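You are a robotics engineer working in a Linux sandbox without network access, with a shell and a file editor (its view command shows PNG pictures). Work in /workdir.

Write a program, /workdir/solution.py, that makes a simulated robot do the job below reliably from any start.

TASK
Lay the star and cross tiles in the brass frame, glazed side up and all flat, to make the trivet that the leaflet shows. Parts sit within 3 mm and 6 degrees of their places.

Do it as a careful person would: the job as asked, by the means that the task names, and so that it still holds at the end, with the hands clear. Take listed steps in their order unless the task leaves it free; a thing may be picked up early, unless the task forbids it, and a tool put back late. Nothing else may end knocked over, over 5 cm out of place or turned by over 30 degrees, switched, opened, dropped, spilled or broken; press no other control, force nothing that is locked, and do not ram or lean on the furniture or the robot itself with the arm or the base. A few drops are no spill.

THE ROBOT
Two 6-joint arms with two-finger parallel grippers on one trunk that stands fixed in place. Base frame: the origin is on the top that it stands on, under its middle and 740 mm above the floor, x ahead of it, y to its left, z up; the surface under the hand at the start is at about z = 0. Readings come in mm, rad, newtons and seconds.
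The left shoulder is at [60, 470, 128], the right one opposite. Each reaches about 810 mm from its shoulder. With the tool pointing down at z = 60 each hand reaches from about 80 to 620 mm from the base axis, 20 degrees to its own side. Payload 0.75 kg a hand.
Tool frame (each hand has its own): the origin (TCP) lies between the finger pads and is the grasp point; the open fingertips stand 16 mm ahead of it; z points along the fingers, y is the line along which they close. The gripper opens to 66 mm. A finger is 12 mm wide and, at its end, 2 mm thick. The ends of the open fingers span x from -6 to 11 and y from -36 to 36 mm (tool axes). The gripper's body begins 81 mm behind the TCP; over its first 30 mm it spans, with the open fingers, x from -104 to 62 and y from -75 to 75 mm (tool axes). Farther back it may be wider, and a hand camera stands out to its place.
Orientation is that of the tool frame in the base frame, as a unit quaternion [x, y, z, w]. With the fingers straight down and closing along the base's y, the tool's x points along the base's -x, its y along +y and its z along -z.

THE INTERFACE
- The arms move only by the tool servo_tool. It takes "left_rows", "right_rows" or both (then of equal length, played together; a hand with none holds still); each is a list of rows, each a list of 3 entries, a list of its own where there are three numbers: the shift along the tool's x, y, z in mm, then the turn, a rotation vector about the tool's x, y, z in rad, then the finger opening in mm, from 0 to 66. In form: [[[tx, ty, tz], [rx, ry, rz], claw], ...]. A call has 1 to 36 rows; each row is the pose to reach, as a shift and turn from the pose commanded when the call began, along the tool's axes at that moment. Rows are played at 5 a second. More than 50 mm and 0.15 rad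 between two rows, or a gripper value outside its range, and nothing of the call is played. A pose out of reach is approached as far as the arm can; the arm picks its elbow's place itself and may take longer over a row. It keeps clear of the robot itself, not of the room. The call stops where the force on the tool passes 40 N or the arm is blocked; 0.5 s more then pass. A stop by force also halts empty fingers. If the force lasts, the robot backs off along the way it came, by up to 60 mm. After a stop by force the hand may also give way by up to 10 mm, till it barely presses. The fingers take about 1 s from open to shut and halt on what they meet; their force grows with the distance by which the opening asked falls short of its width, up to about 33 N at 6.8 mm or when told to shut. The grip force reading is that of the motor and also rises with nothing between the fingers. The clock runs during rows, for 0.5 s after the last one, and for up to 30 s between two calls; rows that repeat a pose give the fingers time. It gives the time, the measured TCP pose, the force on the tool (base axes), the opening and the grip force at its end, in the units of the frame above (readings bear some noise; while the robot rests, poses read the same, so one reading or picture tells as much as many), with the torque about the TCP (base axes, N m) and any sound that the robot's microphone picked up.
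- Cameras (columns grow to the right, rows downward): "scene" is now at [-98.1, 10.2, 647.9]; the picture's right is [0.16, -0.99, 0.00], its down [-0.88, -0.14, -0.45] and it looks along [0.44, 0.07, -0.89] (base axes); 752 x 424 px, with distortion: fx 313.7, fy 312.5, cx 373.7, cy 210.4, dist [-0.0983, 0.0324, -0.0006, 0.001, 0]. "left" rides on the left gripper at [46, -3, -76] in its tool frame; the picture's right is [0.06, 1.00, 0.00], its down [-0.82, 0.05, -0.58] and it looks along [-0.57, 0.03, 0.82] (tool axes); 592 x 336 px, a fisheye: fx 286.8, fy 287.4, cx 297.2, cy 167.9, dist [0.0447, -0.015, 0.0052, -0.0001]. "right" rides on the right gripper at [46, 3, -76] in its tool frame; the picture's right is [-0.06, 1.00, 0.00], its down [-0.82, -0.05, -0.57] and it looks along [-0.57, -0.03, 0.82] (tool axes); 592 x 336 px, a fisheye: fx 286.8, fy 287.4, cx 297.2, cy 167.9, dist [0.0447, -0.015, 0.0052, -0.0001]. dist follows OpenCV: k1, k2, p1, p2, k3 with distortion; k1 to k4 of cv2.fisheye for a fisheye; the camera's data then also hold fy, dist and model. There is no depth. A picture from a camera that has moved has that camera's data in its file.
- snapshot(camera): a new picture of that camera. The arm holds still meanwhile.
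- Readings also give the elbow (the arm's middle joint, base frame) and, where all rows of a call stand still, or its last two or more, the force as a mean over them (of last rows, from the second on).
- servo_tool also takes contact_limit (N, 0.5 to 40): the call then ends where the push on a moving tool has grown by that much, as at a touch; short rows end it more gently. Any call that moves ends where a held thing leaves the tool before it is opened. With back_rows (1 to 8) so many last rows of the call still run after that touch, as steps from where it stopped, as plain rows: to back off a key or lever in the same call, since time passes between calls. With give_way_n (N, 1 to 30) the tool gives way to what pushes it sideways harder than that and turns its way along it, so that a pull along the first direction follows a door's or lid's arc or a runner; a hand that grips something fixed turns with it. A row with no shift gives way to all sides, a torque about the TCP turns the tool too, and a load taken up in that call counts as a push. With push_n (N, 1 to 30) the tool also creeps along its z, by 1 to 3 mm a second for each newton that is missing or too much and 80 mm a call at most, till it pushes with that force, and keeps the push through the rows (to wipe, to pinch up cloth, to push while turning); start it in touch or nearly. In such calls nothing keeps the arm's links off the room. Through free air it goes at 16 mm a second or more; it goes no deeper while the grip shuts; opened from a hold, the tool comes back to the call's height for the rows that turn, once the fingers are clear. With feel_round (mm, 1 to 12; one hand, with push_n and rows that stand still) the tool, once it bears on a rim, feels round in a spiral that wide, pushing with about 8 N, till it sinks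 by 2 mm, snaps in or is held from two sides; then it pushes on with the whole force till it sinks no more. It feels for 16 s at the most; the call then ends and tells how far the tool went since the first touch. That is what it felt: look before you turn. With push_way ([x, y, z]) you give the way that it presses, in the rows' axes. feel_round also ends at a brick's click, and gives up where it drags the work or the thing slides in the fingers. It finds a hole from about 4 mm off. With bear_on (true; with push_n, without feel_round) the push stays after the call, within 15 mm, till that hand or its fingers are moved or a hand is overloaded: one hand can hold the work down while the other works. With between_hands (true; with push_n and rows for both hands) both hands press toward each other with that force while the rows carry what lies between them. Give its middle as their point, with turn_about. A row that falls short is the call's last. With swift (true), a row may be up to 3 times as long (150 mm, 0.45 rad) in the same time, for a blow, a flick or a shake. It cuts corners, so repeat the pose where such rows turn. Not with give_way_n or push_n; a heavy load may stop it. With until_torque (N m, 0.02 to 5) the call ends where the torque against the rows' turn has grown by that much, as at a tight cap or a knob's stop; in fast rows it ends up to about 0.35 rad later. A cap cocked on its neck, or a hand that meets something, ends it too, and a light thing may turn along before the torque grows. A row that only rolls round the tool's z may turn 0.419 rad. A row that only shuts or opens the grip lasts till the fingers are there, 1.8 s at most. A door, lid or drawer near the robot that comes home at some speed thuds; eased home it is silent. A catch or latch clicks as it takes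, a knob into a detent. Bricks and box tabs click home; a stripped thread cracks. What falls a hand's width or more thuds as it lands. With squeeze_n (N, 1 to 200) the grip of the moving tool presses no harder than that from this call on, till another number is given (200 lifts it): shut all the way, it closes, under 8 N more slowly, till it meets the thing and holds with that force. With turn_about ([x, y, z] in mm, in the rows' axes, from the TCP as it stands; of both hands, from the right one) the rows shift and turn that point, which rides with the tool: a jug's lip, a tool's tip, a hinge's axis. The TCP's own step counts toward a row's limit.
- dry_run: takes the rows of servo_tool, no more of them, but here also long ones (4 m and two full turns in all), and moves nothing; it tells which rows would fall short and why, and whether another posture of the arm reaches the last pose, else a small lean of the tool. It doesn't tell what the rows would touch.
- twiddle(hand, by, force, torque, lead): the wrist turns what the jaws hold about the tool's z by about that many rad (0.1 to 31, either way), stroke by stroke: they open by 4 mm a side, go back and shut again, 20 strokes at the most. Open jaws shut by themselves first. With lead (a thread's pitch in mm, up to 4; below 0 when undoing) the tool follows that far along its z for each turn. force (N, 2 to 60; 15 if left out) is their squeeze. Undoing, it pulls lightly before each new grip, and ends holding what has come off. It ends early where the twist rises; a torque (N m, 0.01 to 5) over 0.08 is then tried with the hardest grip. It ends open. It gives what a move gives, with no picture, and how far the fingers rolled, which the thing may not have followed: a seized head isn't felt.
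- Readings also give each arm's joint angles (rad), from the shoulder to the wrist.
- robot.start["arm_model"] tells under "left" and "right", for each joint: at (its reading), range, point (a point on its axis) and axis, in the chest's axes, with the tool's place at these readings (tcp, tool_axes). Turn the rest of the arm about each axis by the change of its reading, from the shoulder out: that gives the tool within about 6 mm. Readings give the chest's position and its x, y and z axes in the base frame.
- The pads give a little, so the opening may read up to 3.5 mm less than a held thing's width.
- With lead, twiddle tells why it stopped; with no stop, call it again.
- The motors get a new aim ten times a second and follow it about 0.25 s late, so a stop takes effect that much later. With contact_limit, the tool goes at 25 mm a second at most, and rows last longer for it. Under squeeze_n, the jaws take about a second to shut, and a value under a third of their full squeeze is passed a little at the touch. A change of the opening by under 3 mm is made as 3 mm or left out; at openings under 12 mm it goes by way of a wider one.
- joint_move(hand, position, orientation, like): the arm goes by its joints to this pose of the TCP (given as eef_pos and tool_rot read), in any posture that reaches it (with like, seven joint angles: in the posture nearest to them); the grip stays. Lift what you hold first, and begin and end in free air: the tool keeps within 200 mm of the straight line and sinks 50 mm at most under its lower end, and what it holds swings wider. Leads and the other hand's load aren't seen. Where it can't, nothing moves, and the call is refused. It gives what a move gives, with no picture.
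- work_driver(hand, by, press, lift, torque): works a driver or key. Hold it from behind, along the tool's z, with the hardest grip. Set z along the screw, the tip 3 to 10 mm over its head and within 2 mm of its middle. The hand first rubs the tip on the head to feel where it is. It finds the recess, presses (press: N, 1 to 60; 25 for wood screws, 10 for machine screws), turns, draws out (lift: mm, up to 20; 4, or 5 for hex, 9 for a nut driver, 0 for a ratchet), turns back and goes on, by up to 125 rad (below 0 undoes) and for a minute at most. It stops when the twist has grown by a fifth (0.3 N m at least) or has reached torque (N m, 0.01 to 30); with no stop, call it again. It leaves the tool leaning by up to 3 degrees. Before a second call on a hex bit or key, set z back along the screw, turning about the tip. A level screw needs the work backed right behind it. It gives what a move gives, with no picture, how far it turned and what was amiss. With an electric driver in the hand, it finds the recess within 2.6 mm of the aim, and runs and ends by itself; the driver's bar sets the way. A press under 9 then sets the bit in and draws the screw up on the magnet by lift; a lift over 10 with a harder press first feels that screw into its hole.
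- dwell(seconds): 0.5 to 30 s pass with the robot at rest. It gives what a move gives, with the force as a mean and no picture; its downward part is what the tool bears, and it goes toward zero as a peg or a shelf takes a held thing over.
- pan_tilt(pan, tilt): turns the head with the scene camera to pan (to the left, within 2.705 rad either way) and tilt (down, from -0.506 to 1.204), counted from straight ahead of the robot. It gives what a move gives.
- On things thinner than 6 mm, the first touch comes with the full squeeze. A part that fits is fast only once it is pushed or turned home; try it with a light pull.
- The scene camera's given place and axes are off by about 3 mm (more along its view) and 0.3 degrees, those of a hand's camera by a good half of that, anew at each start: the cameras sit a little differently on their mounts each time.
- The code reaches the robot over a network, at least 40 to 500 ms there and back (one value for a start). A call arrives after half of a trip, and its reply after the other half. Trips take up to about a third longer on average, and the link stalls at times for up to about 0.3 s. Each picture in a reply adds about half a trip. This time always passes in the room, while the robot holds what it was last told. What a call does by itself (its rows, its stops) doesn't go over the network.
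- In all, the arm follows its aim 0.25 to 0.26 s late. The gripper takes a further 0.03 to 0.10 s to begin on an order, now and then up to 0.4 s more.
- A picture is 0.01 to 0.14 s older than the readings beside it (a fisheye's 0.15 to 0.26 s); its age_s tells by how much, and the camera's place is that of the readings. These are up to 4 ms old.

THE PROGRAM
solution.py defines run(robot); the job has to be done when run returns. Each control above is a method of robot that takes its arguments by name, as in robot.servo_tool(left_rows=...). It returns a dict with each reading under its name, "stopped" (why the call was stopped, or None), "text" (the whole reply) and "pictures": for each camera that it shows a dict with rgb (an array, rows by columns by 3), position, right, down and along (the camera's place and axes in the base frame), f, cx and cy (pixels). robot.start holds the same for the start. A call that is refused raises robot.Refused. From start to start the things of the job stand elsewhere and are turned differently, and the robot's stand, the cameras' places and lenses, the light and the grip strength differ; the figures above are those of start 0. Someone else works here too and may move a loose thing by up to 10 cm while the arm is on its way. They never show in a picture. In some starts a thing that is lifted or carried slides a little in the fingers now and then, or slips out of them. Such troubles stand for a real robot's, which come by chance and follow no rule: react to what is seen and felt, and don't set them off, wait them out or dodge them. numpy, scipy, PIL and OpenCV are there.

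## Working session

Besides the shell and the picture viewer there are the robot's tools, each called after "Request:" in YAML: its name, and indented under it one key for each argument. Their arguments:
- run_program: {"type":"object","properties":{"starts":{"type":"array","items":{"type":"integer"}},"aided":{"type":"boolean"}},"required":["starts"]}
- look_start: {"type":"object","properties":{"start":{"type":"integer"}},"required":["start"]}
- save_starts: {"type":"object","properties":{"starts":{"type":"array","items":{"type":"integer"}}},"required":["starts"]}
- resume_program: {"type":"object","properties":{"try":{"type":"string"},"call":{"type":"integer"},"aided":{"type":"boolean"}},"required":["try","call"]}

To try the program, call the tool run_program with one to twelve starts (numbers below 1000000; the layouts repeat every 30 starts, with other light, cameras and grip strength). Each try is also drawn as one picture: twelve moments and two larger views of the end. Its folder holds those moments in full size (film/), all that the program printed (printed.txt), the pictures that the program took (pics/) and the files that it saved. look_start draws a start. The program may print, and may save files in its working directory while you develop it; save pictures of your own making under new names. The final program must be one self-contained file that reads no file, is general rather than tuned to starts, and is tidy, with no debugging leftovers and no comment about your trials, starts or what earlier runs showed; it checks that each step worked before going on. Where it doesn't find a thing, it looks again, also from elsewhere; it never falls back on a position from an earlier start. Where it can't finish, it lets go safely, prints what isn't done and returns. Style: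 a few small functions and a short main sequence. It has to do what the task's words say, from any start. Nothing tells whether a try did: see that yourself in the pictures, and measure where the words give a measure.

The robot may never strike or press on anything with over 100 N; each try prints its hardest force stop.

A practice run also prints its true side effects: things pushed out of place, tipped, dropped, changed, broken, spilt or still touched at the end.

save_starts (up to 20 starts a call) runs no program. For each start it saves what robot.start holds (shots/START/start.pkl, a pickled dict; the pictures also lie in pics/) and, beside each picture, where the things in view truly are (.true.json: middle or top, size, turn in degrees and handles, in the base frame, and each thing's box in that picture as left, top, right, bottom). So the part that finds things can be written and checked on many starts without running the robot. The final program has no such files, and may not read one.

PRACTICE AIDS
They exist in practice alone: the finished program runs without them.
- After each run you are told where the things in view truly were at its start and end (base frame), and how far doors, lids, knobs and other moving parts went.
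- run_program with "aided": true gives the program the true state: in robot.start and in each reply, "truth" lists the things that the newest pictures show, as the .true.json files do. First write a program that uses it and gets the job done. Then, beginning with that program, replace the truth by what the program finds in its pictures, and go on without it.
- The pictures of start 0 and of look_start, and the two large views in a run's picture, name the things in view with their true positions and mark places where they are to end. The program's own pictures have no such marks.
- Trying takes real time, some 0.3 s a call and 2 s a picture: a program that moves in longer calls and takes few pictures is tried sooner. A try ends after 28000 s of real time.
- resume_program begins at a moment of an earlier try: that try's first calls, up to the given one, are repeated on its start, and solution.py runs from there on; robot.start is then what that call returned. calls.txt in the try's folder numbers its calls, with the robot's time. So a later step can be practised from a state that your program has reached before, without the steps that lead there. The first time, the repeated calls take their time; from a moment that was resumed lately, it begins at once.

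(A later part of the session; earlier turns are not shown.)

```bash
cd /workdir; cat src/a_geom.py src/b_shapes.py src/c_view.py
```

```text
import collections
import copy
import itertools

import cv2
import numpy as np
from scipy.spatial.transform import Rotation
from scipy.stats import siegelslopes

X, Y, Z = np.eye(3)


# ---------------------------------------------------------------- poses (4 x 4, mm)

def unit(v):
    return v / (np.linalg.norm(v, axis=-1, keepdims=True) + 1e-9)


def pose(position=(0, 0, 0), rotation=None):
    T = np.eye(4)
    T[:3, 3] = position
    if rotation is not None:
        T[:3, :3] = rotation
    return T


def shift(x=0.0, y=0.0, z=0.0):
    return pose((x, y, z))


def turn(axis, degrees):
    c, s = np.cos(np.radians(degrees)), np.sin(np.radians(degrees))
    x, y, z = axis
    skew = np.array([[0, -z, y], [z, 0, -x], [-y, x, 0]])
    return pose(rotation=c * np.eye(3) + s * skew + (1 - c) * np.outer(axis, axis))


def inv(T):
    return pose(-T[:3, :3].T @ T[:3, 3], T[:3, :3].T)


def apply(T, points):
    return points @ T[:3, :3].T + T[:3, 3]


def rotvec(T):
    return cv2.Rodrigues(np.ascontiguousarray(T[:3, :3]))[0].ravel()


def twist(step):
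    """The pose for a shift and a rotation vector."""
    return pose(step[:3], cv2.Rodrigues(np.array(step[3:], float))[0])


def untwist(T):
    return np.r_[T[:3, 3], rotvec(T)]


def angle(T):
    return np.degrees(np.arccos(np.clip((np.trace(T[:3, :3]) - 1) / 2, -1, 1)))


def distance(A, B):
    return np.linalg.norm(A[:3, 3] - B[:3, 3])


def tilt(T):
    return np.degrees(np.arccos(np.clip(T[2, 2], -1, 1)))


def heading(T):
    return np.degrees(np.arctan2(T[1, 0] - T[0, 1], T[0, 0] + T[1, 1]))


def above(T, height):
    return shift(z=height) @ T


def levelling(T):
    """The least turn that makes a pose's z axis upright."""
    return turn(unit(np.cross(T[:3, 2], Z)), tilt(T))


def wrap(degrees, period=360):
    return (degrees + period / 2) % period - period / 2


# ---------------------------------------------------------------- the parts

PITCH = 66.0                    # from one star's middle to the next
LEG = PITCH / 2 * (1 - 0.5 ** 0.5)      # the width of a corner tile's leg, half that of a cross's arm
THICK = 14.0
PAINT = {name: np.array(rgb, float) for name, rgb in dict(
    black=(35, 33, 33), teal=(55, 175, 180), navy=(25, 55, 70), blue=(40, 60, 160),
    white=(225, 220, 210), yellow=(215, 185, 75), rust=(160, 95, 45),
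    clay=(190, 170, 140)).items()}
SAMPLE = np.dtype([("point", float, 3), ("along", float, 3), ("inward", float, 3),
                   ("faces", float, (2, 3)), ("hue", float, 3), ("line", bool)])


def stroke(a, b, inward, faces, hue=(0, 0, 0), line=False, step=1.5):
    """Samples of one straight edge. hue is the change of colour toward inward, where known."""
    a, b = np.array(a, float), np.array(b, float)
    count = max(1, round(np.linalg.norm(b - a) / step))
    edge = np.zeros(count, SAMPLE)
    edge["point"] = a + np.outer((np.arange(count) + 0.5) / count, b - a)
    edge["along"] = (b - a) / count
    edge["inward"], edge["faces"], edge["line"] = inward, faces, line
    edge["hue"] = unit(np.array(hue, float))
    return edge


def sides(outline, z):
    """Ends and outward normal of each side of a counter-clockwise outline at height z."""
    points = np.c_[outline, np.full(len(outline), z)]
    return [(a, b, unit(np.cross(b - a, Z))) for a, b in zip(points, np.roll(points, -1, 0))]


def inset(outline, by):
    after = np.array([normal[:2] for _, _, normal in sides(outline, 0)])
    before = np.roll(after, 1, 0)
    return outline - by * (before + after) / (1 + (before * after).sum(1))[:, None]


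def spun(points, count):
    return [np.array(points) @ turn(Z, 360 * k / count)[:2, :2].T for k in range(count)]


def square(half):
    return np.vstack(spun([(half, half)], 4))


def dot(x, y, radius):
    return np.vstack(spun([(radius, 0)], max(6, round(4 * radius)))) + (x, y)


def petal(start, end, half_width):
    along = np.linspace(-1, 1, round((end - start) / 2))
    half = np.c_[(start + end) / 2 + along * (end - start) / 2, -half_width * (1 - along ** 2) ** 0.83]
    return np.vstack([half[:-1], half[:0:-1] * (1, -1)])


class Shape:
    """Anything whose edges can be looked for in a picture."""

    def __init__(self, edges):
        self.edges = edges

    def shown(self, points, eye):
        return np.ones(len(points), bool)


class Tile(Shape):
    """A prism, glazed on its upper part and tapered at its foot, with its origin at half its thickness."""

    def __init__(self, name, pattern, folds, glaze, border, motifs):
        self.name, self.folds = name, folds
        self.outline = inset(pattern, 0.5)
        self.middle = np.r_[(self.outline.min(0) + self.outline.max(0)) / 2, 0]
        top, edges = THICK / 2, []
        walls, feet = sides(self.outline, 0), sides(inset(pattern, 2.0), -top)
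        self.corners = np.array([a + top * Z for a, _, _ in walls] + [a - 2 * Z for a, _, _ in walls]
                                + [a for a, _, _ in feet])
        for (a, b, normal), (_, _, before), (c, d, _) in zip(walls, walls[-1:] + walls, feet):
            edges.append(stroke(c, d, Z, (-Z, unit(normal - 0.28 * Z))))
            edges.append(stroke(a + 6.5 * Z, b + 6.5 * Z, -normal, (Z, normal)))
            edges.append(stroke(a + 1.3 * Z, b + 1.3 * Z, Z, (normal, normal), PAINT[glaze] - PAINT["clay"]))
            if np.cross(before, normal)[2] > 0:
                edges.append(stroke(a - 2 * Z, a + 6.5 * Z, b - a, (before, normal)))
                edges.append(stroke(c, a - 2 * Z, b - a, (before, normal)))
        painted = [stroke(a, b, -normal, (Z, Z), PAINT[border] - PAINT[glaze], line=True)
                   for a, b, normal in sides(inset(pattern, 2.6), top)]
        painted += [stroke(a, b, -normal, (Z, Z), PAINT[paint] - PAINT[ground])
                    for figures, paint, ground in motifs for figure in figures for a, b, normal in sides(figure, top)]
        super().__init__(np.concatenate(edges + painted))
        self.face = Shape(np.concatenate(painted))
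        self.coarse = self.edges[~self.edges["line"]][::3]

    def clearance(self, points):
        """How far points lie outside the prism."""
        side = np.roll(self.outline, -1, 0) - self.outline
        away = points[:, None, :2] - self.outline
        along = np.clip((away * side).sum(2) / (side * side).sum(1), 0, 1)
        beside = np.linalg.norm(away - along[..., None] * side, axis=2).min(1)
        passes = (away[..., 1] < 0) != (away[..., 1] < side[:, 1])
        inside = (passes & (away[..., 0] < away[..., 1] * side[:, 0] / (side[:, 1] + 1e-9))).sum(1) % 2
        return np.maximum(np.where(inside, -beside, beside), np.abs(points[:, 2]) - THICK / 2)

    def shown(self, points, eye):
        """Which points of the surface the prism itself doesn't hide from the eye."""
        ray = eye - points
        rise = np.where(np.abs(ray[:, 2]) < 1e-6, 1e-6, ray[:, 2])
        leave = (np.sign(rise) * THICK / 2 - points[:, 2]) / rise
        core = self.corners[-len(self.outline):, :2] * 0.99
        side = np.roll(core, -1, 0) - core
        gap = core[None] - points[:, None, :2]
        across = ray[:, :1] * side[:, 1] - ray[:, 1:2] * side[:, 0] + 1e-9
        t = (gap[..., 0] * side[:, 1] - gap[..., 1] * side[:, 0]) / across
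        s = (gap[..., 0] * ray[:, 1:2] - gap[..., 1] * ray[:, :1]) / across
        return ~((t > 1e-3) & (t < leave[:, None]) & (s > 0) & (s < 1) & (across < 0)).any(1)


class Piece:
    """A tile at a pose."""

    def __init__(self, kind, T):
        self.kind, self.pose = kind, T

    def middle(self):
        return apply(self.pose, self.kind.middle)

    def slices(self):
        return [apply(self.pose, np.c_[self.kind.outline, np.full(len(self.kind.outline), z)]) for z in (0, -7, 7)]

    def clearance(self, points):
        return self.kind.clearance(apply(inv(self.pose), points))


def make_tiles(r=PITCH / 2, w=LEG):
    star = np.vstack(spun([(r, 0), (r - w, w)], 8))
    cross = np.vstack(spun([(w, -w), (r - w, -w), (r, 0), (r - w, w)], 4))
    edge = np.array([(-r, 0), (r, 0), (r - w, w), (w, w), (w, r - w), (0, r), (-w, r - w), (-w, w), (w - r, w)])
    corner = np.array([(0, 0), (r, 0), (r - w, w), (w, w), (w, r - w), (0, r)])

    def flower(ground, outer, inner):
        return [(spun(petal(6.55, 24.3, 3.73), 8), outer, ground), (spun(petal(10.3, 20.6, 1.47), 8), inner, outer),
                ([dot(0, 0, 5.7)], outer, ground), ([dot(0, 0, 3.22)], inner, outer),
                (spun(dot(16.12, 6.68, 1.47), 8), inner, ground)]

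    edge_motifs = [([spun(petal(7.67, 25.37, 3.66), 4)[1] - (0, w)], "navy", "teal"),
                   ([dot(9.03 * k, 4.87 - w, 1.2) for k in range(-2, 3)], "navy", "teal")]
    corner_motifs = [([dot(4.9 + 7.08 * i - w, 4.9 + 7.08 * j - w, 1.28) for i, j in
                       ((0, 0), (1, 0), (2, 0), (0, 1), (0, 2))], "yellow", "black")]
    cross_motifs = [(spun(petal(4.67, 25.41, 3.63), 4), "blue", "yellow"), ([dot(0, 0, 2.94)], "white", "yellow")]
    return (Tile("corner", corner - w, 1, "black", "yellow", corner_motifs),
            Tile("edge", edge - (0, w), 1, "teal", "navy", edge_motifs),
            Tile("blue star", star, 8, "blue", "white", flower("blue", "white", "yellow")),
            Tile("white star", star, 8, "white", "rust", flower("white", "rust", "blue")),
            Tile("cross", cross, 4, "yellow", "blue", cross_motifs))


def make_frame():
    """The brass frame, with its origin in the middle of its floor."""
    edges = []
    for k in range(4):
        out, along = turn(Z, 90 * k)[:3, :2].T
        for half, z, inward, face, hue in (
                (66.65, 0, -out, -out, (-0.2, 0.3, 1)), (66.62, RIM - 2.37, Z, -out, (1, 1, 0.7)),
                (67.96, RIM, out, Z, (1, 1, 0.8)), (78.17, RIM, -out, unit(Z + 1.3 * out), (1, 1, 0.8)),
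                (80, RIM - 2.04, -out, -out, (1, -0.5, -0.6)), (80, RIM - 2.04, Z, out, (1, 0.8, 0.4)),
                (80, RIM - 14.24, Z, out, (1, 0, -1))):
            middle = half * out + z * Z
            edges.append(stroke(middle - half * along, middle + half * along, inward, (face, face), hue, step=3))
        for stud in np.arange(-10, 10) * 7.3:
            middle = 73 * out + stud * along + RIM * Z
            for side in (-1, 1):
                at = middle + 1.4 * side * along
                edges.append(stroke(at - 0.7 * out, at + 0.7 * out, along, (Z, Z), (-1, -1, -1), line=True))
    return Shape(np.concatenate(edges))


class Fingers(Shape):
    """The fingers' silhouette at an opening, in the tool frame."""

    def __init__(self, gap):
        edges, self.hulls = [], []
        for side in (-1, 1):
            def at(*points):
                return (np.array(points, float) + (0, gap / 2, 0)) * (1, side, 1)
            front, back, rim, ridge, heel = at((8.31, -0.08, 16), (-1.52, -0.08, 16.1), (8.31, 1.94, 16),
                                               (12.41, 11.3, -5), (-16.47, 4.07, -25))
            for a, b, inward, step in ((front - X, back + X, side * Y, 0.5), (rim + (ridge - rim) / 20, ridge, -X, 1),
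                                       (back + (heel - back) / 20, heel, side * Y, 1.5)):
                edges.append(stroke(a, b, inward, (-Z, -Z), (-1, -1, -1), step=step))
            self.hulls.append(np.vstack([rim, front, back, at((-31, 8, -65), (-5, 45, -65), (20.2, 29.2, -45))]))
            self.hulls.append(at((28, 4.5, -45), (10, 4.5, -45), (-10, 6, -68), (-10, 36, -68), (28, 33, -47)))
        super().__init__(np.concatenate(edges))


def finger_points(gap):
    """Points round the ends of both fingers, those of the very tips first."""
    return np.array([(x, side * (gap / 2 + y), 16 - up) for up in (0, 5, 11, 19, 29) for side in (-1, 1)
                     for x in np.linspace(-1.5 - 0.365 * up, 8.3 + 0.195 * up, 3) for y in (0.1 * up, 1.9 + 0.445 * up)])


FLOOR = 9.0                     # the height of the frame's floor over the table
RIM = 10.2                      # the rim's height over the frame's floor
TIP = np.array([3.4, 0, 16])    # the middle between the fingertips, in the tool frame
FRAME = make_frame()
TILES = CORNER, EDGE, BLUE_STAR, WHITE_STAR, CROSS = make_tiles()


# ---------------------------------------------------------------- pictures

class View:
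    """A picture with its lens and its place."""

    def __init__(self, picture, place=None):
        self.rgb = np.asarray(picture["rgb"], np.float32)
        self.focal = np.array([picture["f"], picture["fy"]])
        self.centre = np.array([picture["cx"], picture["cy"]])
        self.dist, self.fisheye = picture["dist"], picture["model"] == "fisheye"
        axes = Rotation.from_matrix(np.c_[picture["right"], picture["down"], picture["along"]])
        self.place = pose(picture["position"], axes.as_matrix()) if place is None else place
        glare = cv2.erode((self.rgb.min(2) > 243).astype(np.uint8), np.ones((5, 5)))
        self.clear = 1 - glare                  # 0 where nothing can be seen of the work

    def project(self, points):
        x, y, z = np.moveaxis((points - self.place[:3, 3]) @ self.place[:3, :3], -1, 0)
        if self.fisheye:
            radius = np.hypot(x, y) + 1e-9
            off = np.minimum(np.arctan2(radius, z), 1.6)
            scale = off * np.polyval([*self.dist[::-1], 1], off ** 2) / radius
            return np.stack([x * scale, y * scale], -1) * self.focal + self.centre
        x, y = x / np.maximum(z, 1), y / np.maximum(z, 1)
        k1, k2, p1, p2, k3 = self.dist
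        r2 = x * x + y * y
        scale = np.polyval([k3, k2, k1, 1], r2)
        return np.stack([x * scale + 2 * p1 * x * y + p2 * (r2 + 2 * x * x),
                         y * scale + 2 * p2 * x * y + p1 * (r2 + 2 * y * y)], -1) * self.focal + self.centre

    def colours(self, pixels):
        return cv2.remap(self.rgb, pixels.astype(np.float32), None, cv2.INTER_LINEAR,
                         borderMode=cv2.BORDER_REPLICATE)

    def sees(self, pixels):
        height, width = self.clear.shape
        u, v = np.moveaxis(np.clip(pixels, -1, 9999).round().astype(int), -1, 0)
        inside = (u > 1) & (v > 1) & (u < width - 2) & (v < height - 2)
        return inside & (self.clear[v.clip(0, height - 1), u.clip(0, width - 1)] > 0)


class Outline:
    """The edges of a shape at a pose as they should appear in a view."""

    def __init__(self, view, shape, T, min_facing=0.12):
        eye = apply(inv(T), view.place[:3, 3])
        edges = shape.edges
        facing = np.einsum("nij,nj->ni", edges["faces"], unit(eye - edges["point"])).max(1)
        edges = edges[facing > min_facing]
        edges = edges[shape.shown(edges["point"], eye)]
        points = apply(T, edges["point"])
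        pixels = view.project(points)
        seen = view.sees(pixels)
        self.edges, self.points, self.pixels = edges[seen], points[seen], pixels[seen]
        slope = (view.project(self.points[:, None] + 0.1 * np.eye(3)) - self.pixels[:, None]) / 0.1
        along = np.einsum("ni,nij->nj", self.edges["along"] @ T[:3, :3].T, slope)
        inward = np.einsum("ni,nij->nj", self.edges["inward"] @ T[:3, :3].T, slope)
        self.length, self.along = np.linalg.norm(along, axis=1), unit(along)
        normal = self.along[:, ::-1] * (1, -1)
        self.normal = normal * np.where((normal * inward).sum(1) < 0, -1, 1)[:, None]
        self.slope = np.einsum("nij,nj->ni", slope, self.normal)    # pixels across the edge for each mm

    def search(self, view, reach):
        """How far each edge lies from its place in the picture (pixels), and how clearly it shows."""
        steps = np.arange(-2 * reach - 4, 2 * reach + 5) / 2
        path = self.pixels[:, None] + steps[:, None] * self.normal[:, None]
        strip = sum(view.colours(path + k * self.along[:, None]) for k in (-1, 0, 1)) / 3
        rise = (strip[:, 4:-2] + strip[:, 5:-1] - strip[:, 2:-4] - strip[:, 1:-5]) / 4
        ridge = (2 * strip[:, 3:-3] - strip[:, 6:] - strip[:, :-6]) / 3
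        change = np.where(self.edges["line"][:, None, None], ridge, rise)
        hue = self.edges["hue"]
        answer = np.where(hue.any(1)[:, None], np.einsum("nsc,nc->ns", change, hue), np.linalg.norm(change, axis=2))
        before, here, after = answer[:, :-2], answer[:, 1:-1], answer[:, 2:]
        steps = steps[4:-4]
        peaks = np.where((here >= before) & (here > after) & (here > 0), here, 0)
        rows, best = np.arange(len(hue)), np.argmax(np.sqrt(peaks) * np.exp(-(steps / reach) ** 2), 1)
        before, here, after = before[rows, best], here[rows, best], after[rows, best]
        offset = steps[best] + np.clip(0.25 * (before - after) / (before - 2 * here + after - 1e-6), -0.25, 0.25)
        strength = peaks[rows, best] * view.sees(self.pixels + offset[:, None] * self.normal)
        return offset, np.clip((strength - 3) / 9, 0, 1)


def fit(view, shape, T, reaches=(6, 4, 3, 2, 2), prior=None, slack=(20, 20, 20, 0.5, 0.5, 0.5)):
    """Moves a pose till the shape's edges lie on the picture's, held to prior within slack (mm, rad)."""
    prior, stiffness = T if prior is None else prior, np.diag(1 / np.square(slack))
    for reach in reaches:
        outline = Outline(view, shape, T)
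        if len(outline.edges) < 8:
            break
        offset, clarity = outline.search(view, reach)
        rates = np.c_[outline.slope, np.cross(outline.points - T[:3, 3], outline.slope)]
        back = np.r_[prior[:3, 3] - T[:3, 3], rotvec(prior @ inv(T))]
        step = np.zeros(6)
        for spread in (1, 0.5, 0.25, 0.2):
            weights = clarity / (1 + ((offset - rates @ step) / (spread * reach)) ** 2) ** 2
            weighted = rates.T * weights
            step = np.linalg.solve(weighted @ rates + stiffness, weighted @ offset + stiffness @ back)
        T = pose(T[:3, 3] + step[:3], twist(step)[:3, :3] @ T[:3, :3])
    return T


def support(view, shape, T):
    """The share of a shape's expected edges that the picture shows, and their length in pixels."""
    outline = Outline(view, shape, T)
    if len(outline.edges) < 8:
        return 0.0, 0.0
    offset, clarity = outline.search(view, 2)
    total = outline.length.sum()
    return (clarity * np.exp(-(offset / 1.0) ** 2)) @ outline.length / total, total


def relocate(view, shape, T, span, slack=(4, 4, 3, 0.07, 0.07, 0.1)):
    """The best pose for a shape within span of where it is expected, and the share of its edges that show."""
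    def merit(at):
        share, length = support(view, shape, at)
        return (share - 0.3) * np.sqrt(length)

    steps = [(0, 0)] + [step for far in (1.5, 3, 5, 7.5, 10, 13, 16, 20, 24) if far <= span
                        for step in np.vstack(spun([(far, 0)], round(4 + 2 * far)))]
    poses = [fit(view, shape, shift(*step) @ T, (8, 5, 3) if shape is FRAME else (4, 3, 2), slack=slack) for step in steps]
    T = max((fit(view, shape, at, reaches, slack=slack) for at in sorted(poses, key=merit)[-4:]
             for reaches in ((5, 3, 2, 2), (12, 8, 5, 3, 2, 2))), key=merit)
    return T, support(view, shape, T)[0]


def covered(view, polygons, margin=3):
    """The view without what lies behind these polygons in space."""
    hidden = np.zeros_like(view.clear)
    for polygon in polygons:
        border = np.linspace(polygon, np.roll(polygon, -1, 0), 6, endpoint=False, axis=1).reshape(-1, 3)
        cv2.fillPoly(hidden, [view.project(border).round().astype(np.int32)], 1)
    view = copy.copy(view)
    view.clear = view.clear & (1 - cv2.dilate(hidden, cv2.getStructuringElement(cv2.MORPH_ELLIPSE, (2 * margin + 1,) * 2)))
    return view
```

```bash
cd /workdir; cat src/d_find.py src/d_table.py src/e_arm.py
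```

```text
# ---------------------------------------------------------------- knowing a tile from near by

def resting_turns(kind):
    """The ways in which a tile can lie: glaze up, propped on something, on an edge, glaze down."""
    step = 15 if kind is CORNER else 9
    lying = np.arange(0, 360 / kind.folds, step)
    around = np.arange(0, 360, step)
    ways = [[turn(Z, yaw) @ face for yaw in lying] for face in (np.eye(4), turn(X, 180))]
    if kind.folds == 1:
        ways += [[turn(Z, yaw) @ turn(axis, lean) for yaw in around] for axis in (X, Y) for lean in (-26, 26)]
    backs = {CORNER: (0, 90, 225), EDGE: (0, 135, 225), CROSS: (45,)}.get(kind, (22.5,))
    return ways + [[turn(Z, yaw) @ turn(X, 82) @ turn(Z, back) for yaw in around] for back in backs]


class Patch:
    """What a view shows round a point, square to the line of sight at a pixel a mm, as edges of eight directions."""

    def __init__(self, view, point, reach):
        self.point, self.reach, self.half = point, reach, reach + 42
        self.sight = point - view.place[:3, 3]
        right = unit(np.cross(view.place[:3, 1], self.sight))
        self.axes = np.array([right, np.cross(unit(self.sight), right), unit(self.sight)])
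        ticks = np.arange(-self.half, self.half + 0.1, 0.5)
        pixels = view.project(point + np.dstack(np.meshgrid(ticks, ticks)) @ self.axes[:2])
        picture, seen = cv2.pyrDown(view.colours(pixels)), view.sees(pixels[::2, ::2])
        across, down = (cv2.Sobel(picture, -1, *order) / 8 for order in ((1, 0), (0, 1)))
        slopes = [np.linalg.norm(np.cos(a) * across + np.sin(a) * down, axis=2) for a in np.arange(8) * np.pi / 8]
        edges = [np.where(seen, np.tanh(np.maximum(slopes[k] - 2 * slopes[k - 4], 0) / 8), 0.3) for k in range(8)]
        edges = [cv2.GaussianBlur(cv2.dilate(edge.astype(np.float32), np.ones((3, 3))), (0, 0), 1) for edge in edges]
        self.windows = np.lib.stride_tricks.sliding_window_view(np.array(edges) - 0.4, (2 * reach + 1,) * 2, (1, 2))

    def match(self, kind, turned):
        """The best score and pose for a tile that is turned so."""
        edges = kind.coarse[(kind.coarse["faces"] @ (self.axes[2] @ turned[:3, :3])).min(1) < -0.2]
        into = (self.axes @ turned[:3, :3]).T
        points, along = (edges["point"] - kind.middle) @ into, edges["along"] @ into
        spots = np.round(points[:, :2] / (1 + points[:, 2:] / np.linalg.norm(self.sight))).astype(int) + 42
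        way = np.round(np.arctan2(along[:, 0], -along[:, 1]) * 8 / np.pi).astype(int) % 8
        weights = np.linalg.norm(along[:, :2], axis=1).astype(np.float32)
        scores = np.tensordot(weights, self.windows[way, spots[:, 1], spots[:, 0]], 1)
        row, column = np.unravel_index(scores.argmax(), scores.shape)
        middle = self.point + np.array([column - self.reach, row - self.reach]) @ self.axes[:2]
        return scores.max() / np.sqrt(weights.sum()), pose(middle) @ turned @ pose(-kind.middle)


def guesses(view, point, kinds, reach):
    """Rough poses for each way of lying, the likeliest first."""
    patch, found = Patch(view, point, reach), []
    for kind in kinds:
        for way in resting_turns(kind):
            matches = sorted((patch.match(kind, turned) for turned in way), key=lambda match: -match[0])
            other = next((match for match in matches if angle(inv(match[1]) @ matches[0][1]) > 40), None)
            found += [(score, Piece(kind, T)) for score, T in filter(None, (matches[0], other))]
    return [piece for _, piece in sorted(found, key=lambda guess: -guess[0])]


def recognise(views, point, kinds=TILES, reach=24, known=()):
    """The tile near a point that fits the views best, and the share of its edges that they show."""
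    best = (0, None, 0)
    for view in views:
        for piece in guesses(view, point, kinds, reach)[:30]:
            T = fit(view, piece.kind, piece.pose, (7, 5, 4, 3, 2, 2), slack=(8, 8, 5, 0.2, 0.2, 0.2))
            if any(other.kind is piece.kind and distance(other.pose, T) < 11 for other in known):
                continue
            fits = [fit(other, piece.kind, T, (5, 3, 2), slack=(1, 1, 1, 0.02, 0.02, 0.02)) for other in views]
            shares, lengths = np.array([support(other, piece.kind, at) for other, at in zip(views, fits)]).T
            if (shares - 0.4) @ lengths > best[0]:
                best = (shares - 0.4) @ lengths, Piece(piece.kind, fits[-1]), shares @ lengths / lengths.sum()
    return best[1:]


# ---------------------------------------------------------------- the table from the head

CELL = 2.0                      # mm of the table for each pixel of its map
GRID = np.dstack(np.meshgrid(np.arange(-20, 780, CELL), np.arange(-620, 620, CELL), indexing="ij"))


def disc(radius):
    return cv2.getStructuringElement(cv2.MORPH_ELLIPSE, (2 * round(radius / CELL) + 1,) * 2)


def largest(mask):
    _, labels, stats, _ = cv2.connectedComponentsWithStats(mask.astype(np.uint8))
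    return (labels == 1 + stats[1:, cv2.CC_STAT_AREA].argmax()).astype(np.uint8)


def hull(mask):
    return cv2.fillConvexPoly(np.zeros_like(mask), cv2.convexHull(cv2.findNonZero(mask)), 1)


def plan_view(view, height):
    pixels = view.project(np.dstack([GRID, np.full(GRID.shape[:2], height)]))
    return view.colours(pixels), view.sees(pixels)


def find_frame(view):
    """The pose of the square ring of brass."""
    rgb, seen = plan_view(view, 18)
    brass = np.clip((rgb[..., :2].min(2) - rgb[..., 2]) / (rgb[..., 1] + 20), 0, 0.5) * seen
    ticks, best = np.arange(-130, 131, CELL), (-np.inf, None)
    for yaw in range(-45, 45, 2):
        out = np.abs(np.dstack(np.meshgrid(ticks, ticks, indexing="ij")) @ turn(Z, yaw)[:2, :2]).max(2)
        ring, beside = np.abs(out - 73) < 5, np.abs(np.abs(out - 73) - 14) < 3
        scores = cv2.filter2D(brass, -1, ring / ring.sum() - beside / beside.sum())
        if scores.max() > best[0]:
            best = scores.max(), shift(*GRID.reshape(-1, 2)[scores.argmax()], FLOOR) @ turn(Z, yaw)
    return best[1] if best[0] > 0.1 else None


def find_leaflet(pale):
    """The middle of the easel's near edge, with x pointing away from the robot."""
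    points = GRID[pale > 0]
    columns = np.flatnonzero(pale.any(0))
    edge = GRID[pale.argmax(0)[columns], columns]
    edge = edge[edge[:, 0] < np.percentile(edge[:, 0], 25) + 50]
    slope, offset = siegelslopes(edge[:, 0], edge[:, 1])
    foot = shift(x=offset) @ turn(Z, -np.degrees(np.arctan(slope)))
    points = apply(inv(foot), np.c_[points, np.zeros(len(points))])
    return foot @ shift(y=points[points[:, 0] < 60, 1].mean())


def oddness(rgb):
    """How little each place looks like anything that goes on in a line from it, as cloths and rims do."""
    rgb = cv2.GaussianBlur(np.sqrt(rgb + 10), (0, 0), 1)
    size, least = rgb.shape[1::-1], np.full(rgb.shape[:2], np.inf, np.float32)
    for way in np.radians(np.arange(0, 360, 3)):
        total = np.zeros_like(least)
        for far in np.arange(16, 100, 12) / CELL:
            moved = cv2.warpAffine(rgb, np.array([[1, 0, far * np.cos(way)], [0, 1, far * np.sin(way)]]), size,
                                   borderMode=cv2.BORDER_REPLICATE)
            total += np.minimum(cv2.transform(cv2.absdiff(moved, rgb), np.ones((1, 3))), 6)
        least = np.minimum(least, total / 7)
    return least


class Table:
    """What the head sees: the frame, the leaflet, the spots that may be tiles, and the bare cloth."""

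    def __init__(self, view):
        rgb, seen = plan_view(view, 0)
        smooth = cv2.GaussianBlur(rgb, (0, 0), 1.5) + 10
        green = largest(seen & (smooth[..., 1] > 1.14 * smooth[..., 0]))
        ratio = smooth / np.median(smooth[green > 0], 0)
        warmth = ratio[..., 0] / ratio[..., 1]
        cloth = cv2.erode(hull(largest(seen & (np.abs(warmth - 1) < 0.12))), disc(12))
        pale = cloth & (warmth > 1.15) & (ratio[..., 2] > 0.8 * ratio[..., 0] - 0.25) & (ratio[..., 2] > 0.9)
        pale = hull(largest(cv2.morphologyEx(pale, cv2.MORPH_OPEN, disc(4))))
        self.leaflet, self.frame = find_leaflet(pale), find_frame(view)
        room = cloth & (1 - cv2.dilate(pale, disc(6)))
        for foot, radius in (((0, 0), 70), ((60, 470), 115), ((60, -470), 115)):
            room &= np.linalg.norm(GRID - foot, axis=2) > radius
        odd = oddness(plan_view(view, 13)[0]) * room
        self.bare = cv2.distanceTransform(room & (np.abs(warmth - 1) < 0.15) & (odd < 1.5), cv2.DIST_L2, 5) * CELL
        self.odd = np.clip(odd - 1.2, 0, 1.5)

    @staticmethod
    def cells(points):
        return np.clip(np.round((points[..., :2] - GRID[0, 0]) / CELL), 0, np.array(GRID.shape[:2]) - 1).astype(int)

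    def room_at(self, points):
        """How far the bare cloth reaches round these points."""
        return self.bare[tuple(self.cells(points).T)]

    def explain(self, outline, margin):
        """Takes what lies in an outline off the map of odd places, and tells how odd it was."""
        inside = cv2.fillPoly(np.zeros(self.odd.shape, np.uint8), [self.cells(outline)[:, ::-1].astype(np.int32)], 1)
        oddest = self.odd[cv2.dilate(inside, disc(6)) > 0].mean()
        self.odd[cv2.dilate(inside, disc(margin)) > 0] = 0
        return oddest

    def next_spot(self):
        blobs = cv2.GaussianBlur(self.odd, (0, 0), 9 / CELL) + cv2.GaussianBlur(self.odd, (0, 0), 18 / CELL)
        return np.r_[GRID.reshape(-1, 2)[blobs.argmax()], 13] if blobs.max() > 0.3 else None


# ---------------------------------------------------------------- the arms

DOWN = pose(rotation=np.diag([-1.0, 1.0, -1.0]))
OPEN = 66.0
UPPER, FORE, HAND = np.array([60.0, 0, 300]), 300.0, 199.75
RANGES = np.array([(-2.95, 2.95), (-1.7, 1.18), (0.42, 3.03), (-2.95, 2.95), (0.2, 2.16), (-3.0, 3.0)]).T
SPARE = np.array([0.1, 0.06, 0.27, 0.1, 0.12, 0.12])       # of the ranges, kept for corrections


class Setback(Exception):
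    """A step didn't work, so things may not be where they were."""


def tip(tool):
    return apply(tool, TIP)


class Arm:
    """One arm with the camera on its hand. Poses are those of its readings."""

    def __init__(self, robot, name):
        self.robot, self.name, self.opening = robot, name, OPEN
        self.shoulder = np.array([60, 470 if name == "left" else -470, 127.9])
        self.home = shift(300, self.shoulder[1], 290) @ DOWN
        self.read(robot.start)
        self.aim, self.way, self.sure = self.tool, np.ones(6), False
        self.frame = None                       # the frame's pose as this arm last saw it
        self.held = None                        # the tile in the fingers, in the tool frame
        view = View(robot.start["pictures"][name])
        view.place = inv(self.tool) @ view.place
        fingers = fit(view, Fingers(self.gap), np.eye(4), (16, 12, 8, 5, 3, 2, 2),
                      slack=(2, 2, 2, 0.002, 0.002, 0.002))
        self.mount = inv(fingers) @ view.place

    def read(self, reply):
        self.tool = pose(reply[self.name + "_eef_pos"], Rotation.from_quat(reply[self.name + "_tool_rot"]).as_matrix())
        self.gap, self.joints = reply[self.name + "_finger_gap"], list(reply[self.name + "_joint angles"])

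    def look(self):
        view = View(self.robot.snapshot(camera=self.name)["pictures"][self.name], self.tool @ self.mount)
        return covered(view, [apply(self.tool, hull) for hull in Fingers(self.gap).hulls])

    def elbow(self, angles):
        return pose(self.shoulder) @ turn(Z, np.degrees(angles[0])) @ turn(Y, np.degrees(angles[1])) @ pose(UPPER)

    def forward(self, angles):
        elbow, roll, pitch, spin = np.degrees(angles[2:])
        return (self.elbow(angles) @ turn(Y, elbow) @ shift(z=FORE)
                @ turn(Z, roll) @ turn(Y, pitch) @ turn(Z, spin) @ shift(z=HAND))

    def angles(self, T):
        wrist = apply(T, -HAND * Z) - self.shoulder
        upper, span = np.linalg.norm(UPPER), np.linalg.norm(wrist)
        crank = np.arctan2(UPPER[0], UPPER[2])
        raised = np.arccos(np.clip((upper ** 2 + span ** 2 - FORE ** 2) / (2 * upper * span), -1, 1))
        bent = np.arccos(np.clip((span ** 2 - upper ** 2 - FORE ** 2) / (2 * upper * FORE), -1, 1))
        waist, shoulder = np.arctan2(wrist[1], wrist[0]), np.arccos(wrist[2] / span) - raised - crank
        M = inv(turn(Z, np.degrees(waist)) @ turn(Y, np.degrees(shoulder + bent + crank))) @ T
        return np.array([waist, shoulder, bent + crank, np.arctan2(M[1, 2], M[0, 2]),
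                         np.arccos(np.clip(M[2, 2], -1, 1)), np.arctan2(M[2, 1], -M[2, 0])])

    def reaches(self, T, spare=0):
        angles = self.angles(T)
        return bool(np.all((RANGES[0] + spare < angles) & (angles < RANGES[1] - spare)))

    def lead(self, T, way):
        """How far the joints' aims must be ahead to make up for weight and friction, as each falls or rises."""
        out = np.linalg.norm((apply(T, -HAND * Z) - self.shoulder)[:2])
        return np.where(way < 0, (-2, -0.07 * out, -17, -3, -4, -2), (1.5, -0.011 * out, -1, 3, 4, 2)) / 1000

    def line(self, start, end, count):
        """Poses on the straight way between two, with a soft start and stop."""
        first, last = self.angles(start), self.angles(end)
        shares = (1 - np.cos(np.linspace(0, np.pi, count + 1))) / 2
        return [pose(start[:3, 3] + share * (end[:3, 3] - start[:3, 3]), self.forward(first + share * (last - first))[:3, :3])
                for share in shares]

    def play(self, aims):
        for first in range(0, len(aims), 36):
            steps = [untwist(inv(self.aim) @ aim) for aim in aims[first:first + 36]]
            rows = [[step[:3].tolist(), step[3:].tolist(), float(self.opening)] for step in steps]
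            reply = self.robot.servo_tool(**{self.name + "_rows": rows})
            self.read(reply)
            self.aim = aims[first + len(rows) - 1]
            if reply["stopped"]:
                self.aim, self.sure = self.tool, False
                raise Setback(f"the {self.name} arm was stopped: {reply['stopped']}")

    def glide(self, T):
        """Goes straight to T. Over a short way, a joint that keeps its direction keeps the lead that it has."""
        if not self.reaches(T):
            raise Setback(f"the {self.name} arm can't reach its goal")
        start, far = self.angles(self.tool), distance(self.tool, T)
        change, present = self.angles(T) - start, self.angles(self.aim) - start
        way = np.where(np.abs(change) > 0.0015, np.sign(change), self.way)
        extra = np.where((way == self.way) & (far < 30), present - self.lead(self.tool, way), 0)
        count = int(max(3 + 1.1 * np.sqrt(far), 13 * np.abs(change[3:]).max(), angle(inv(self.tool) @ T) / 4.6))
        aims = [self.forward(self.angles(at) + self.lead(at, way) + extra) for at in self.line(self.tool, T, count)]
        self.way = way
        self.play(evened([self.aim] + aims + aims[-1:]))

    def push(self, by):
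        """Moves the aim on slowly, whatever holds the hand back."""
        count = 2 + int(np.linalg.norm(by) / 3)
        self.play([pose(by * min(1, (k + 1) / count)) @ self.aim for k in range(count + 1)])

    def grip(self, opening):
        rows = 2 + int(abs(opening - self.gap) / 12)
        self.opening = opening
        self.play([self.aim] * rows)

    def regain_aim(self):
        """After a stop the robot's aim isn't known; a move by the joints, in free air, sets it."""
        if not self.sure:
            self.aim, self.sure = self.tool, True
            quaternion = Rotation.from_matrix(self.aim[:3, :3]).as_quat().tolist()
            self.read(self.robot.joint_move(hand=self.name, position=self.aim[:3, 3].tolist(), orientation=quaternion,
                                            like=self.joints))


def evened(poses):
    """The poses after the first, with more between those that are too far apart for one row."""
    rows = []
    for start, end in zip(poses, poses[1:]):
        step = untwist(inv(start) @ end)
        count = 1 + int(max(np.linalg.norm(step[:3]) / 45, np.linalg.norm(step[3:]) / 0.14))
        rows += [start @ twist(step * (k + 1) / count) for k in range(count)]
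    return rows
```

```bash
cd /workdir; cat src/f_plan.py
```

```text
# ---------------------------------------------------------------- grips and places

CRUISE = 75                     # the fingertips' height on the way
DETOUR = 30                     # the cost of setting a tile down and taking it anew
DEPTH = 5.0                     # how far they reach under the glazed face
HOLDS = {                       # where on a tile they close: x, y, the hand's heading, width, how awkward
    CORNER: [(8.3, -4.83, 0, 8.7, 0), (-4.83, 8.3, 90, 8.7, 0), (9.2, -4.83, 180, 8.7, 5), (-4.83, 9.2, 270, 8.7, 5)],
    EDGE: [(0, 8.3, 90, 18.3, 0), (0, 9.2, 270, 18.3, 3), (18, -4.83, 0, 8.7, 4), (-18, -4.83, 180, 8.7, 4)],
    BLUE_STAR: [(0, 0, 22.5 + 45 * k, 54, 0) for k in range(8)],
    WHITE_STAR: [(0, 0, 22.5 + 45 * k, 54, 0) for k in range(8)],
    CROSS: [(0, 0, 45 + 90 * k, 39, 0) for k in range(4)]}
BODY = np.array([(x, y, z, 0) for x in (-104, -50, 0, 62) for y in (-75, -25, 25, 75) for z in (-81, -111)]
                + [(0, 0, z, 50) for z in (-160, -200)])       # the gripper and wrist as balls: place, radius

Grip = collections.namedtuple("Grip", "arm piece tool width opening cost")     # tool: in the tile's frame


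def hand_at(point, yaw, lean=0):
    """The tool's pose with the fingertips at a point, leaning about the line along which they close."""
    return pose(point) @ turn(Z, yaw) @ turn(Y, lean) @ DOWN @ pose(-TIP)


def backed(tool, by):
    return tool @ shift(z=-by)


def cruising(tool):
    return above(tool, max(0, CRUISE - tip(tool)[2]))


def pattern(frame, leaflet):
    """The thirteen places in the frame, in the leaflet's order, with the blue stars on the diagonal that it shows."""
    upright = 90 * round((heading(leaflet) - heading(frame)) / 90)
    turns = [turn(Z, upright + 90 * k) for k in range(4)]
    wall = LEG - PITCH
    places = ([(CORNER, T @ shift(wall, wall)) for T in turns] + [(EDGE, T @ shift(0, wall)) for T in turns]
              + [(kind, T @ shift(PITCH / 2, -PITCH / 2)) for kind, pair in
                 ((BLUE_STAR, turns[::2]), (WHITE_STAR, turns[1::2])) for T in pair] + [(CROSS, np.eye(4))])
    return [Piece(kind, T @ shift(z=THICK / 2)) for kind, T in places]


def alike(place):
    """The poses in which a tile fills this place."""
    return [place.pose @ turn(Z, 360 * k / place.kind.folds) for k in range(place.kind.folds)]


def flat_grips(piece, leans, face=np.eye(4), depth=DEPTH):
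    """Grips across a tile, from the glazed side or, with face turned over, from the other."""
    for (x, y, yaw, width, cost), lean in itertools.product(HOLDS[piece.kind], leans):
        tool = shift(x, y) @ turn(Z, yaw) @ face @ hand_at(Z * (THICK - depth) / 2, 0, lean) @ shift(z=depth / 2)
        yield tool, width, cost + (lean / (12 if piece.kind.folds == 1 else 6)) ** 2


def upright_grips(piece):
    """Grips by both faces for a tile that stands on an edge."""
    up = unit(piece.pose[2, :3] * (1, 1, 0))
    foot = (piece.kind.corners @ up).min()
    spots = [(-4.83, -4.83, 0), (10, -4.83, 0), (-4.83, 10, 0)] if piece.kind is CORNER else [(0, 9, 0), (0, -2, 0)]
    for spot, side, lean in itertools.product(np.array(spots), (-1, 1), (0, -15, 15)):
        height = spot @ up - foot
        if height > 15:
            level = pose(spot, np.c_[np.cross(side * Z, up), side * Z, up])
            yield level @ hand_at(-Z * min(5, height - 13), 0, lean), THICK, (lean / 12) ** 2 - height / 10


def grips_for(piece):
    lying = tilt(piece.pose)
    if lying < 50:
        return flat_grips(piece, (0, -8, 8, -16, 16, -24, 24))
    if lying < 130:
        return upright_grips(piece)
    return flat_grips(piece, (-42, -33, 33, 42), turn(X, 180), 9)


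def in_hand(grip):
    return Piece(grip.piece.kind, inv(grip.tool))


def stance(held):
    """The cost and the hand's pose over level ground that leave a held tile steadiest and nearest to glaze up."""
    ways = []
    for lean in range(-48, 49, 3):
        tool = hand_at((0, 0, 0), 0, lean)
        tool = above(tool, -apply(tool @ held.pose, held.kind.corners)[:, 2].min())
        T = tool @ held.pose
        fits = apply(tool, BODY[BODY[:, 3] == 0, :3])[:, 2].min() > 13 and tip(tool)[2] > 2
        ways.append((tilt(T) / 3 + T[2, 3] + abs(lean) / 20 + (0 if fits else 100), tool))
    return min(ways, key=first)


def first(way):
    return way[0]


class Scene:
    """Where things are, and where a hand can be among them."""

    def __init__(self):
        self.table = self.frame = None
        self.loose = []                         # tiles that wait, in the base frame
        self.laid = {}                          # for each filled place its tile, in the frame's own

    def frame_for(self, arm):
        return self.frame if arm.frame is None else arm.frame

    def in_frame(self, frame):
        return [Piece(piece.kind, frame @ piece.pose) for piece in self.laid.values()]

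    def neighbours(self, place):
        return [other for other in self.laid if other is not place and distance(other.pose, place.pose) < 68]

    def offset(self, place):
        """How a laid tile lies in its place."""
        return min((inv(T) @ self.laid[place].pose for T in alike(place)), key=angle)

    def aim_for(self, place):
        """The shift from a place to where its tile goes in best: toward the walls, or between its neighbours."""
        if place.kind.folds == 1:
            return pose(place.pose[:3, :3] @ ((-1, -1, 0) if place.kind is CORNER else (0, -0.3, 0)))
        offsets = [self.laid[other].pose[:3, 3] - other.pose[:3, 3] for other in self.neighbours(place)] + [0 * Z]
        return pose((np.max(offsets, 0) + np.min(offsets, 0)) * (0.3, 0.3, 0))

    def room(self, arm, tool):
        """How far the gripper's body and the forearm stay from the leaflet, the robot's feet and the work."""
        elbow, wrist = arm.elbow(arm.angles(tool))[:3, 3], apply(tool, -HAND * Z)
        points = np.vstack([apply(tool, BODY[:, :3]), np.linspace(elbow, wrist, 6), apply(tool, finger_points(OPEN)[::6])])
        radii = np.r_[BODY[:, 3], np.full(6, 40), np.zeros(10)]
        u, v, z = apply(inv(self.table.leaflet), points).T
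        leaflet = np.max([0.49 * z - 0.87 * u - 5, np.abs(v) - 215, u - 190, z - 265], 0)
        pole = np.linalg.norm(points[:, :2], axis=1) - 45
        body = points[:len(BODY)]
        foot = np.maximum(np.linalg.norm((body - arm.shoulder)[:, :2], axis=1) - 45, body[:, 2] - 170)
        work = body[:, 2] - np.where(self.table.room_at(body) > 20, 0, 22)
        return min((np.minimum(leaflet, pole) - radii).min(), (np.minimum(foot, work) - BODY[:, 3]).min())

    def strain(self, arm, *tools):
        """How awkward these poses are for an arm; infinite where one is out of reach or in something's way."""
        if not all(arm.reaches(tool, SPARE) for tool in tools):
            return np.inf
        room, angles = min(self.room(arm, tool) for tool in tools), arm.angles(tools[0])
        if room < 12:
            return np.inf
        return 4 * max(0, 1.4 - angles[2], angles[2] - 2.3) + 0.15 * abs(angles[5]) + max(0, 40 - room) / 10

    def finger_room(self, points, frame, but=None):
        """How far points stay from the table, the frame and the tiles."""
        inside = apply(inv(frame), points)
        out = np.abs(inside[:, :2]).max(1)
        rim = np.maximum(np.abs(out - 73.5) - 6, inside[:, 2] - RIM)
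        near = [piece for piece in self.loose + self.in_frame(frame)
                if piece is not but and np.linalg.norm(piece.middle() - points[0]) < 110]
        return min([rim.min()] + [piece.clearance(points).min() for piece in near])

    def grips(self, arms, piece):
        """Every way in which one of the arms can take a tile."""
        for (tool, width, cost), arm in itertools.product(list(grips_for(piece)), arms):
            at = piece.pose @ tool
            cost += self.strain(arm, at, cruising(backed(at, 25))) + ((180 - tilt(at)) / 20) ** 2
            for spare, penalty in ((14, 0), (8, 3)) if cost < np.inf else ():
                points = apply(at, finger_points(min(OPEN, width + spare)))
                room = min(self.finger_room(points, self.frame_for(arm), piece), piece.clearance(points).min() + 1)
                if room > 0.5:
                    yield Grip(arm, piece, tool, width, min(OPEN, width + spare), cost + penalty + 2 * max(0, 3 - room))
                    break

    def placing(self, grip, place):
        """The cost of the easiest way to bring a tile in this grip to a place, and its pose there."""
        frame = self.frame_for(grip.arm)
        ways = [(self.strain(grip.arm, frame @ T @ grip.tool, cruising(frame @ T @ grip.tool)), T) for T in alike(place)]
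        return min(ways, key=first)

    def viewpoint(self, arms, point, height, around=0, slant=0):
        """The arm and pose from which a point is easiest to look at, turned round it and slanting toward the camera."""
        ways = []
        for arm, swing, lean in itertools.product(arms, (0, -50, 50, -100, 100, 160), (0, 12, 24, 36, 48)):
            x, y, _ = point - arm.shoulder
            tool = (pose(point) @ turn(Z, np.degrees(np.arctan2(y, x))) @ turn(Y, -lean) @ turn(Z, wrap(around + swing))
                    @ hand_at((0, 0, 0), 0, -slant) @ shift(6, 0, -height))
            ways.append((self.strain(arm, tool) + lean / 6 + abs(swing) / 25 + distance(arm.tool, tool) / 400, arm, tool))
        cost, arm, tool = min(ways, key=first)
        return (arm, tool) if cost < np.inf else (None, None)

    def route(self, arm, goal):
        """The stops on a way to a pose that keeps clear of the leaflet and the robot's feet."""
        back = pose(-100 * self.table.leaflet[:3, 0] + 30 * Z)

        def merit(stops):
            poses = [at for start, end in zip([arm.tool] + stops, stops) for at in arm.line(start, end, 10)]
            if not all(arm.reaches(at) for at in poses):
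                return -np.inf
            return min(20, *(self.room(arm, at) for at in poses)) - 3 * len(stops)

        return max(([goal], [back @ arm.tool, goal], [back @ goal, goal], [back @ arm.tool, back @ goal, goal],
                    [arm.home, goal]), key=merit)

    def choose(self, arms, places):
        """The place to fill next, its tile and the grip, if there is a direct one, so that filling them all is easiest."""
        pieces, ways = [piece for piece in self.loose if piece.kind is places[0].kind], {}
        for piece in pieces:
            grips = list(self.grips(arms, piece))
            for place in places:
                cost, grip = min([(DETOUR, None)] + [(grip.cost + self.placing(grip, place)[0], grip) for grip in grips],
                                 key=first)
                ways[piece, place] = cost, place, piece, grip
        plans = [[ways[pair] for pair in zip(order, places)] for order in itertools.permutations(pieces, len(places))]
        return min(min(plans, key=lambda plan: sum(map(first, plan))), key=first)[1:]

    def placers(self, arms, piece, place):
        """The few best grips for laying a tile in a place, wherever it is taken from."""
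        grips = [Grip(arm, piece, tool, width, OPEN, cost) for tool, width, cost in grips_for(piece) for arm in arms]
        return sorted((grip._replace(cost=grip.cost + self.placing(grip, place)[0]) for grip in grips),
                      key=lambda grip: grip.cost)[:4]

    def free_spot(self, arm, held, near, table, placers=()):
        """The cost and the hand's pose for setting a tile down on bare cloth, where one of the placers can take it."""
        cost, standing = stance(held)
        need = 58 if tilt(standing @ held.pose) > 50 else 36 if held.kind is CORNER else 50
        spots = GRID[::12, ::12].reshape(-1, 2)
        ways = [(np.inf, None)]
        for spot in spots[table.room_at(spots) > need]:
            for yaw in range(0, 360, 30):
                tool = shift(*spot) @ turn(Z, yaw) @ standing
                effort = cost + self.strain(arm, tool, cruising(tool)) + np.linalg.norm(spot - near[:2]) / 150
                if placers and effort < np.inf:
                    effort += min(grip.cost + self.strain(grip.arm, tool @ held.pose @ grip.tool) for grip in placers)
                ways.append((effort, tool))
        return min(ways, key=first)
```

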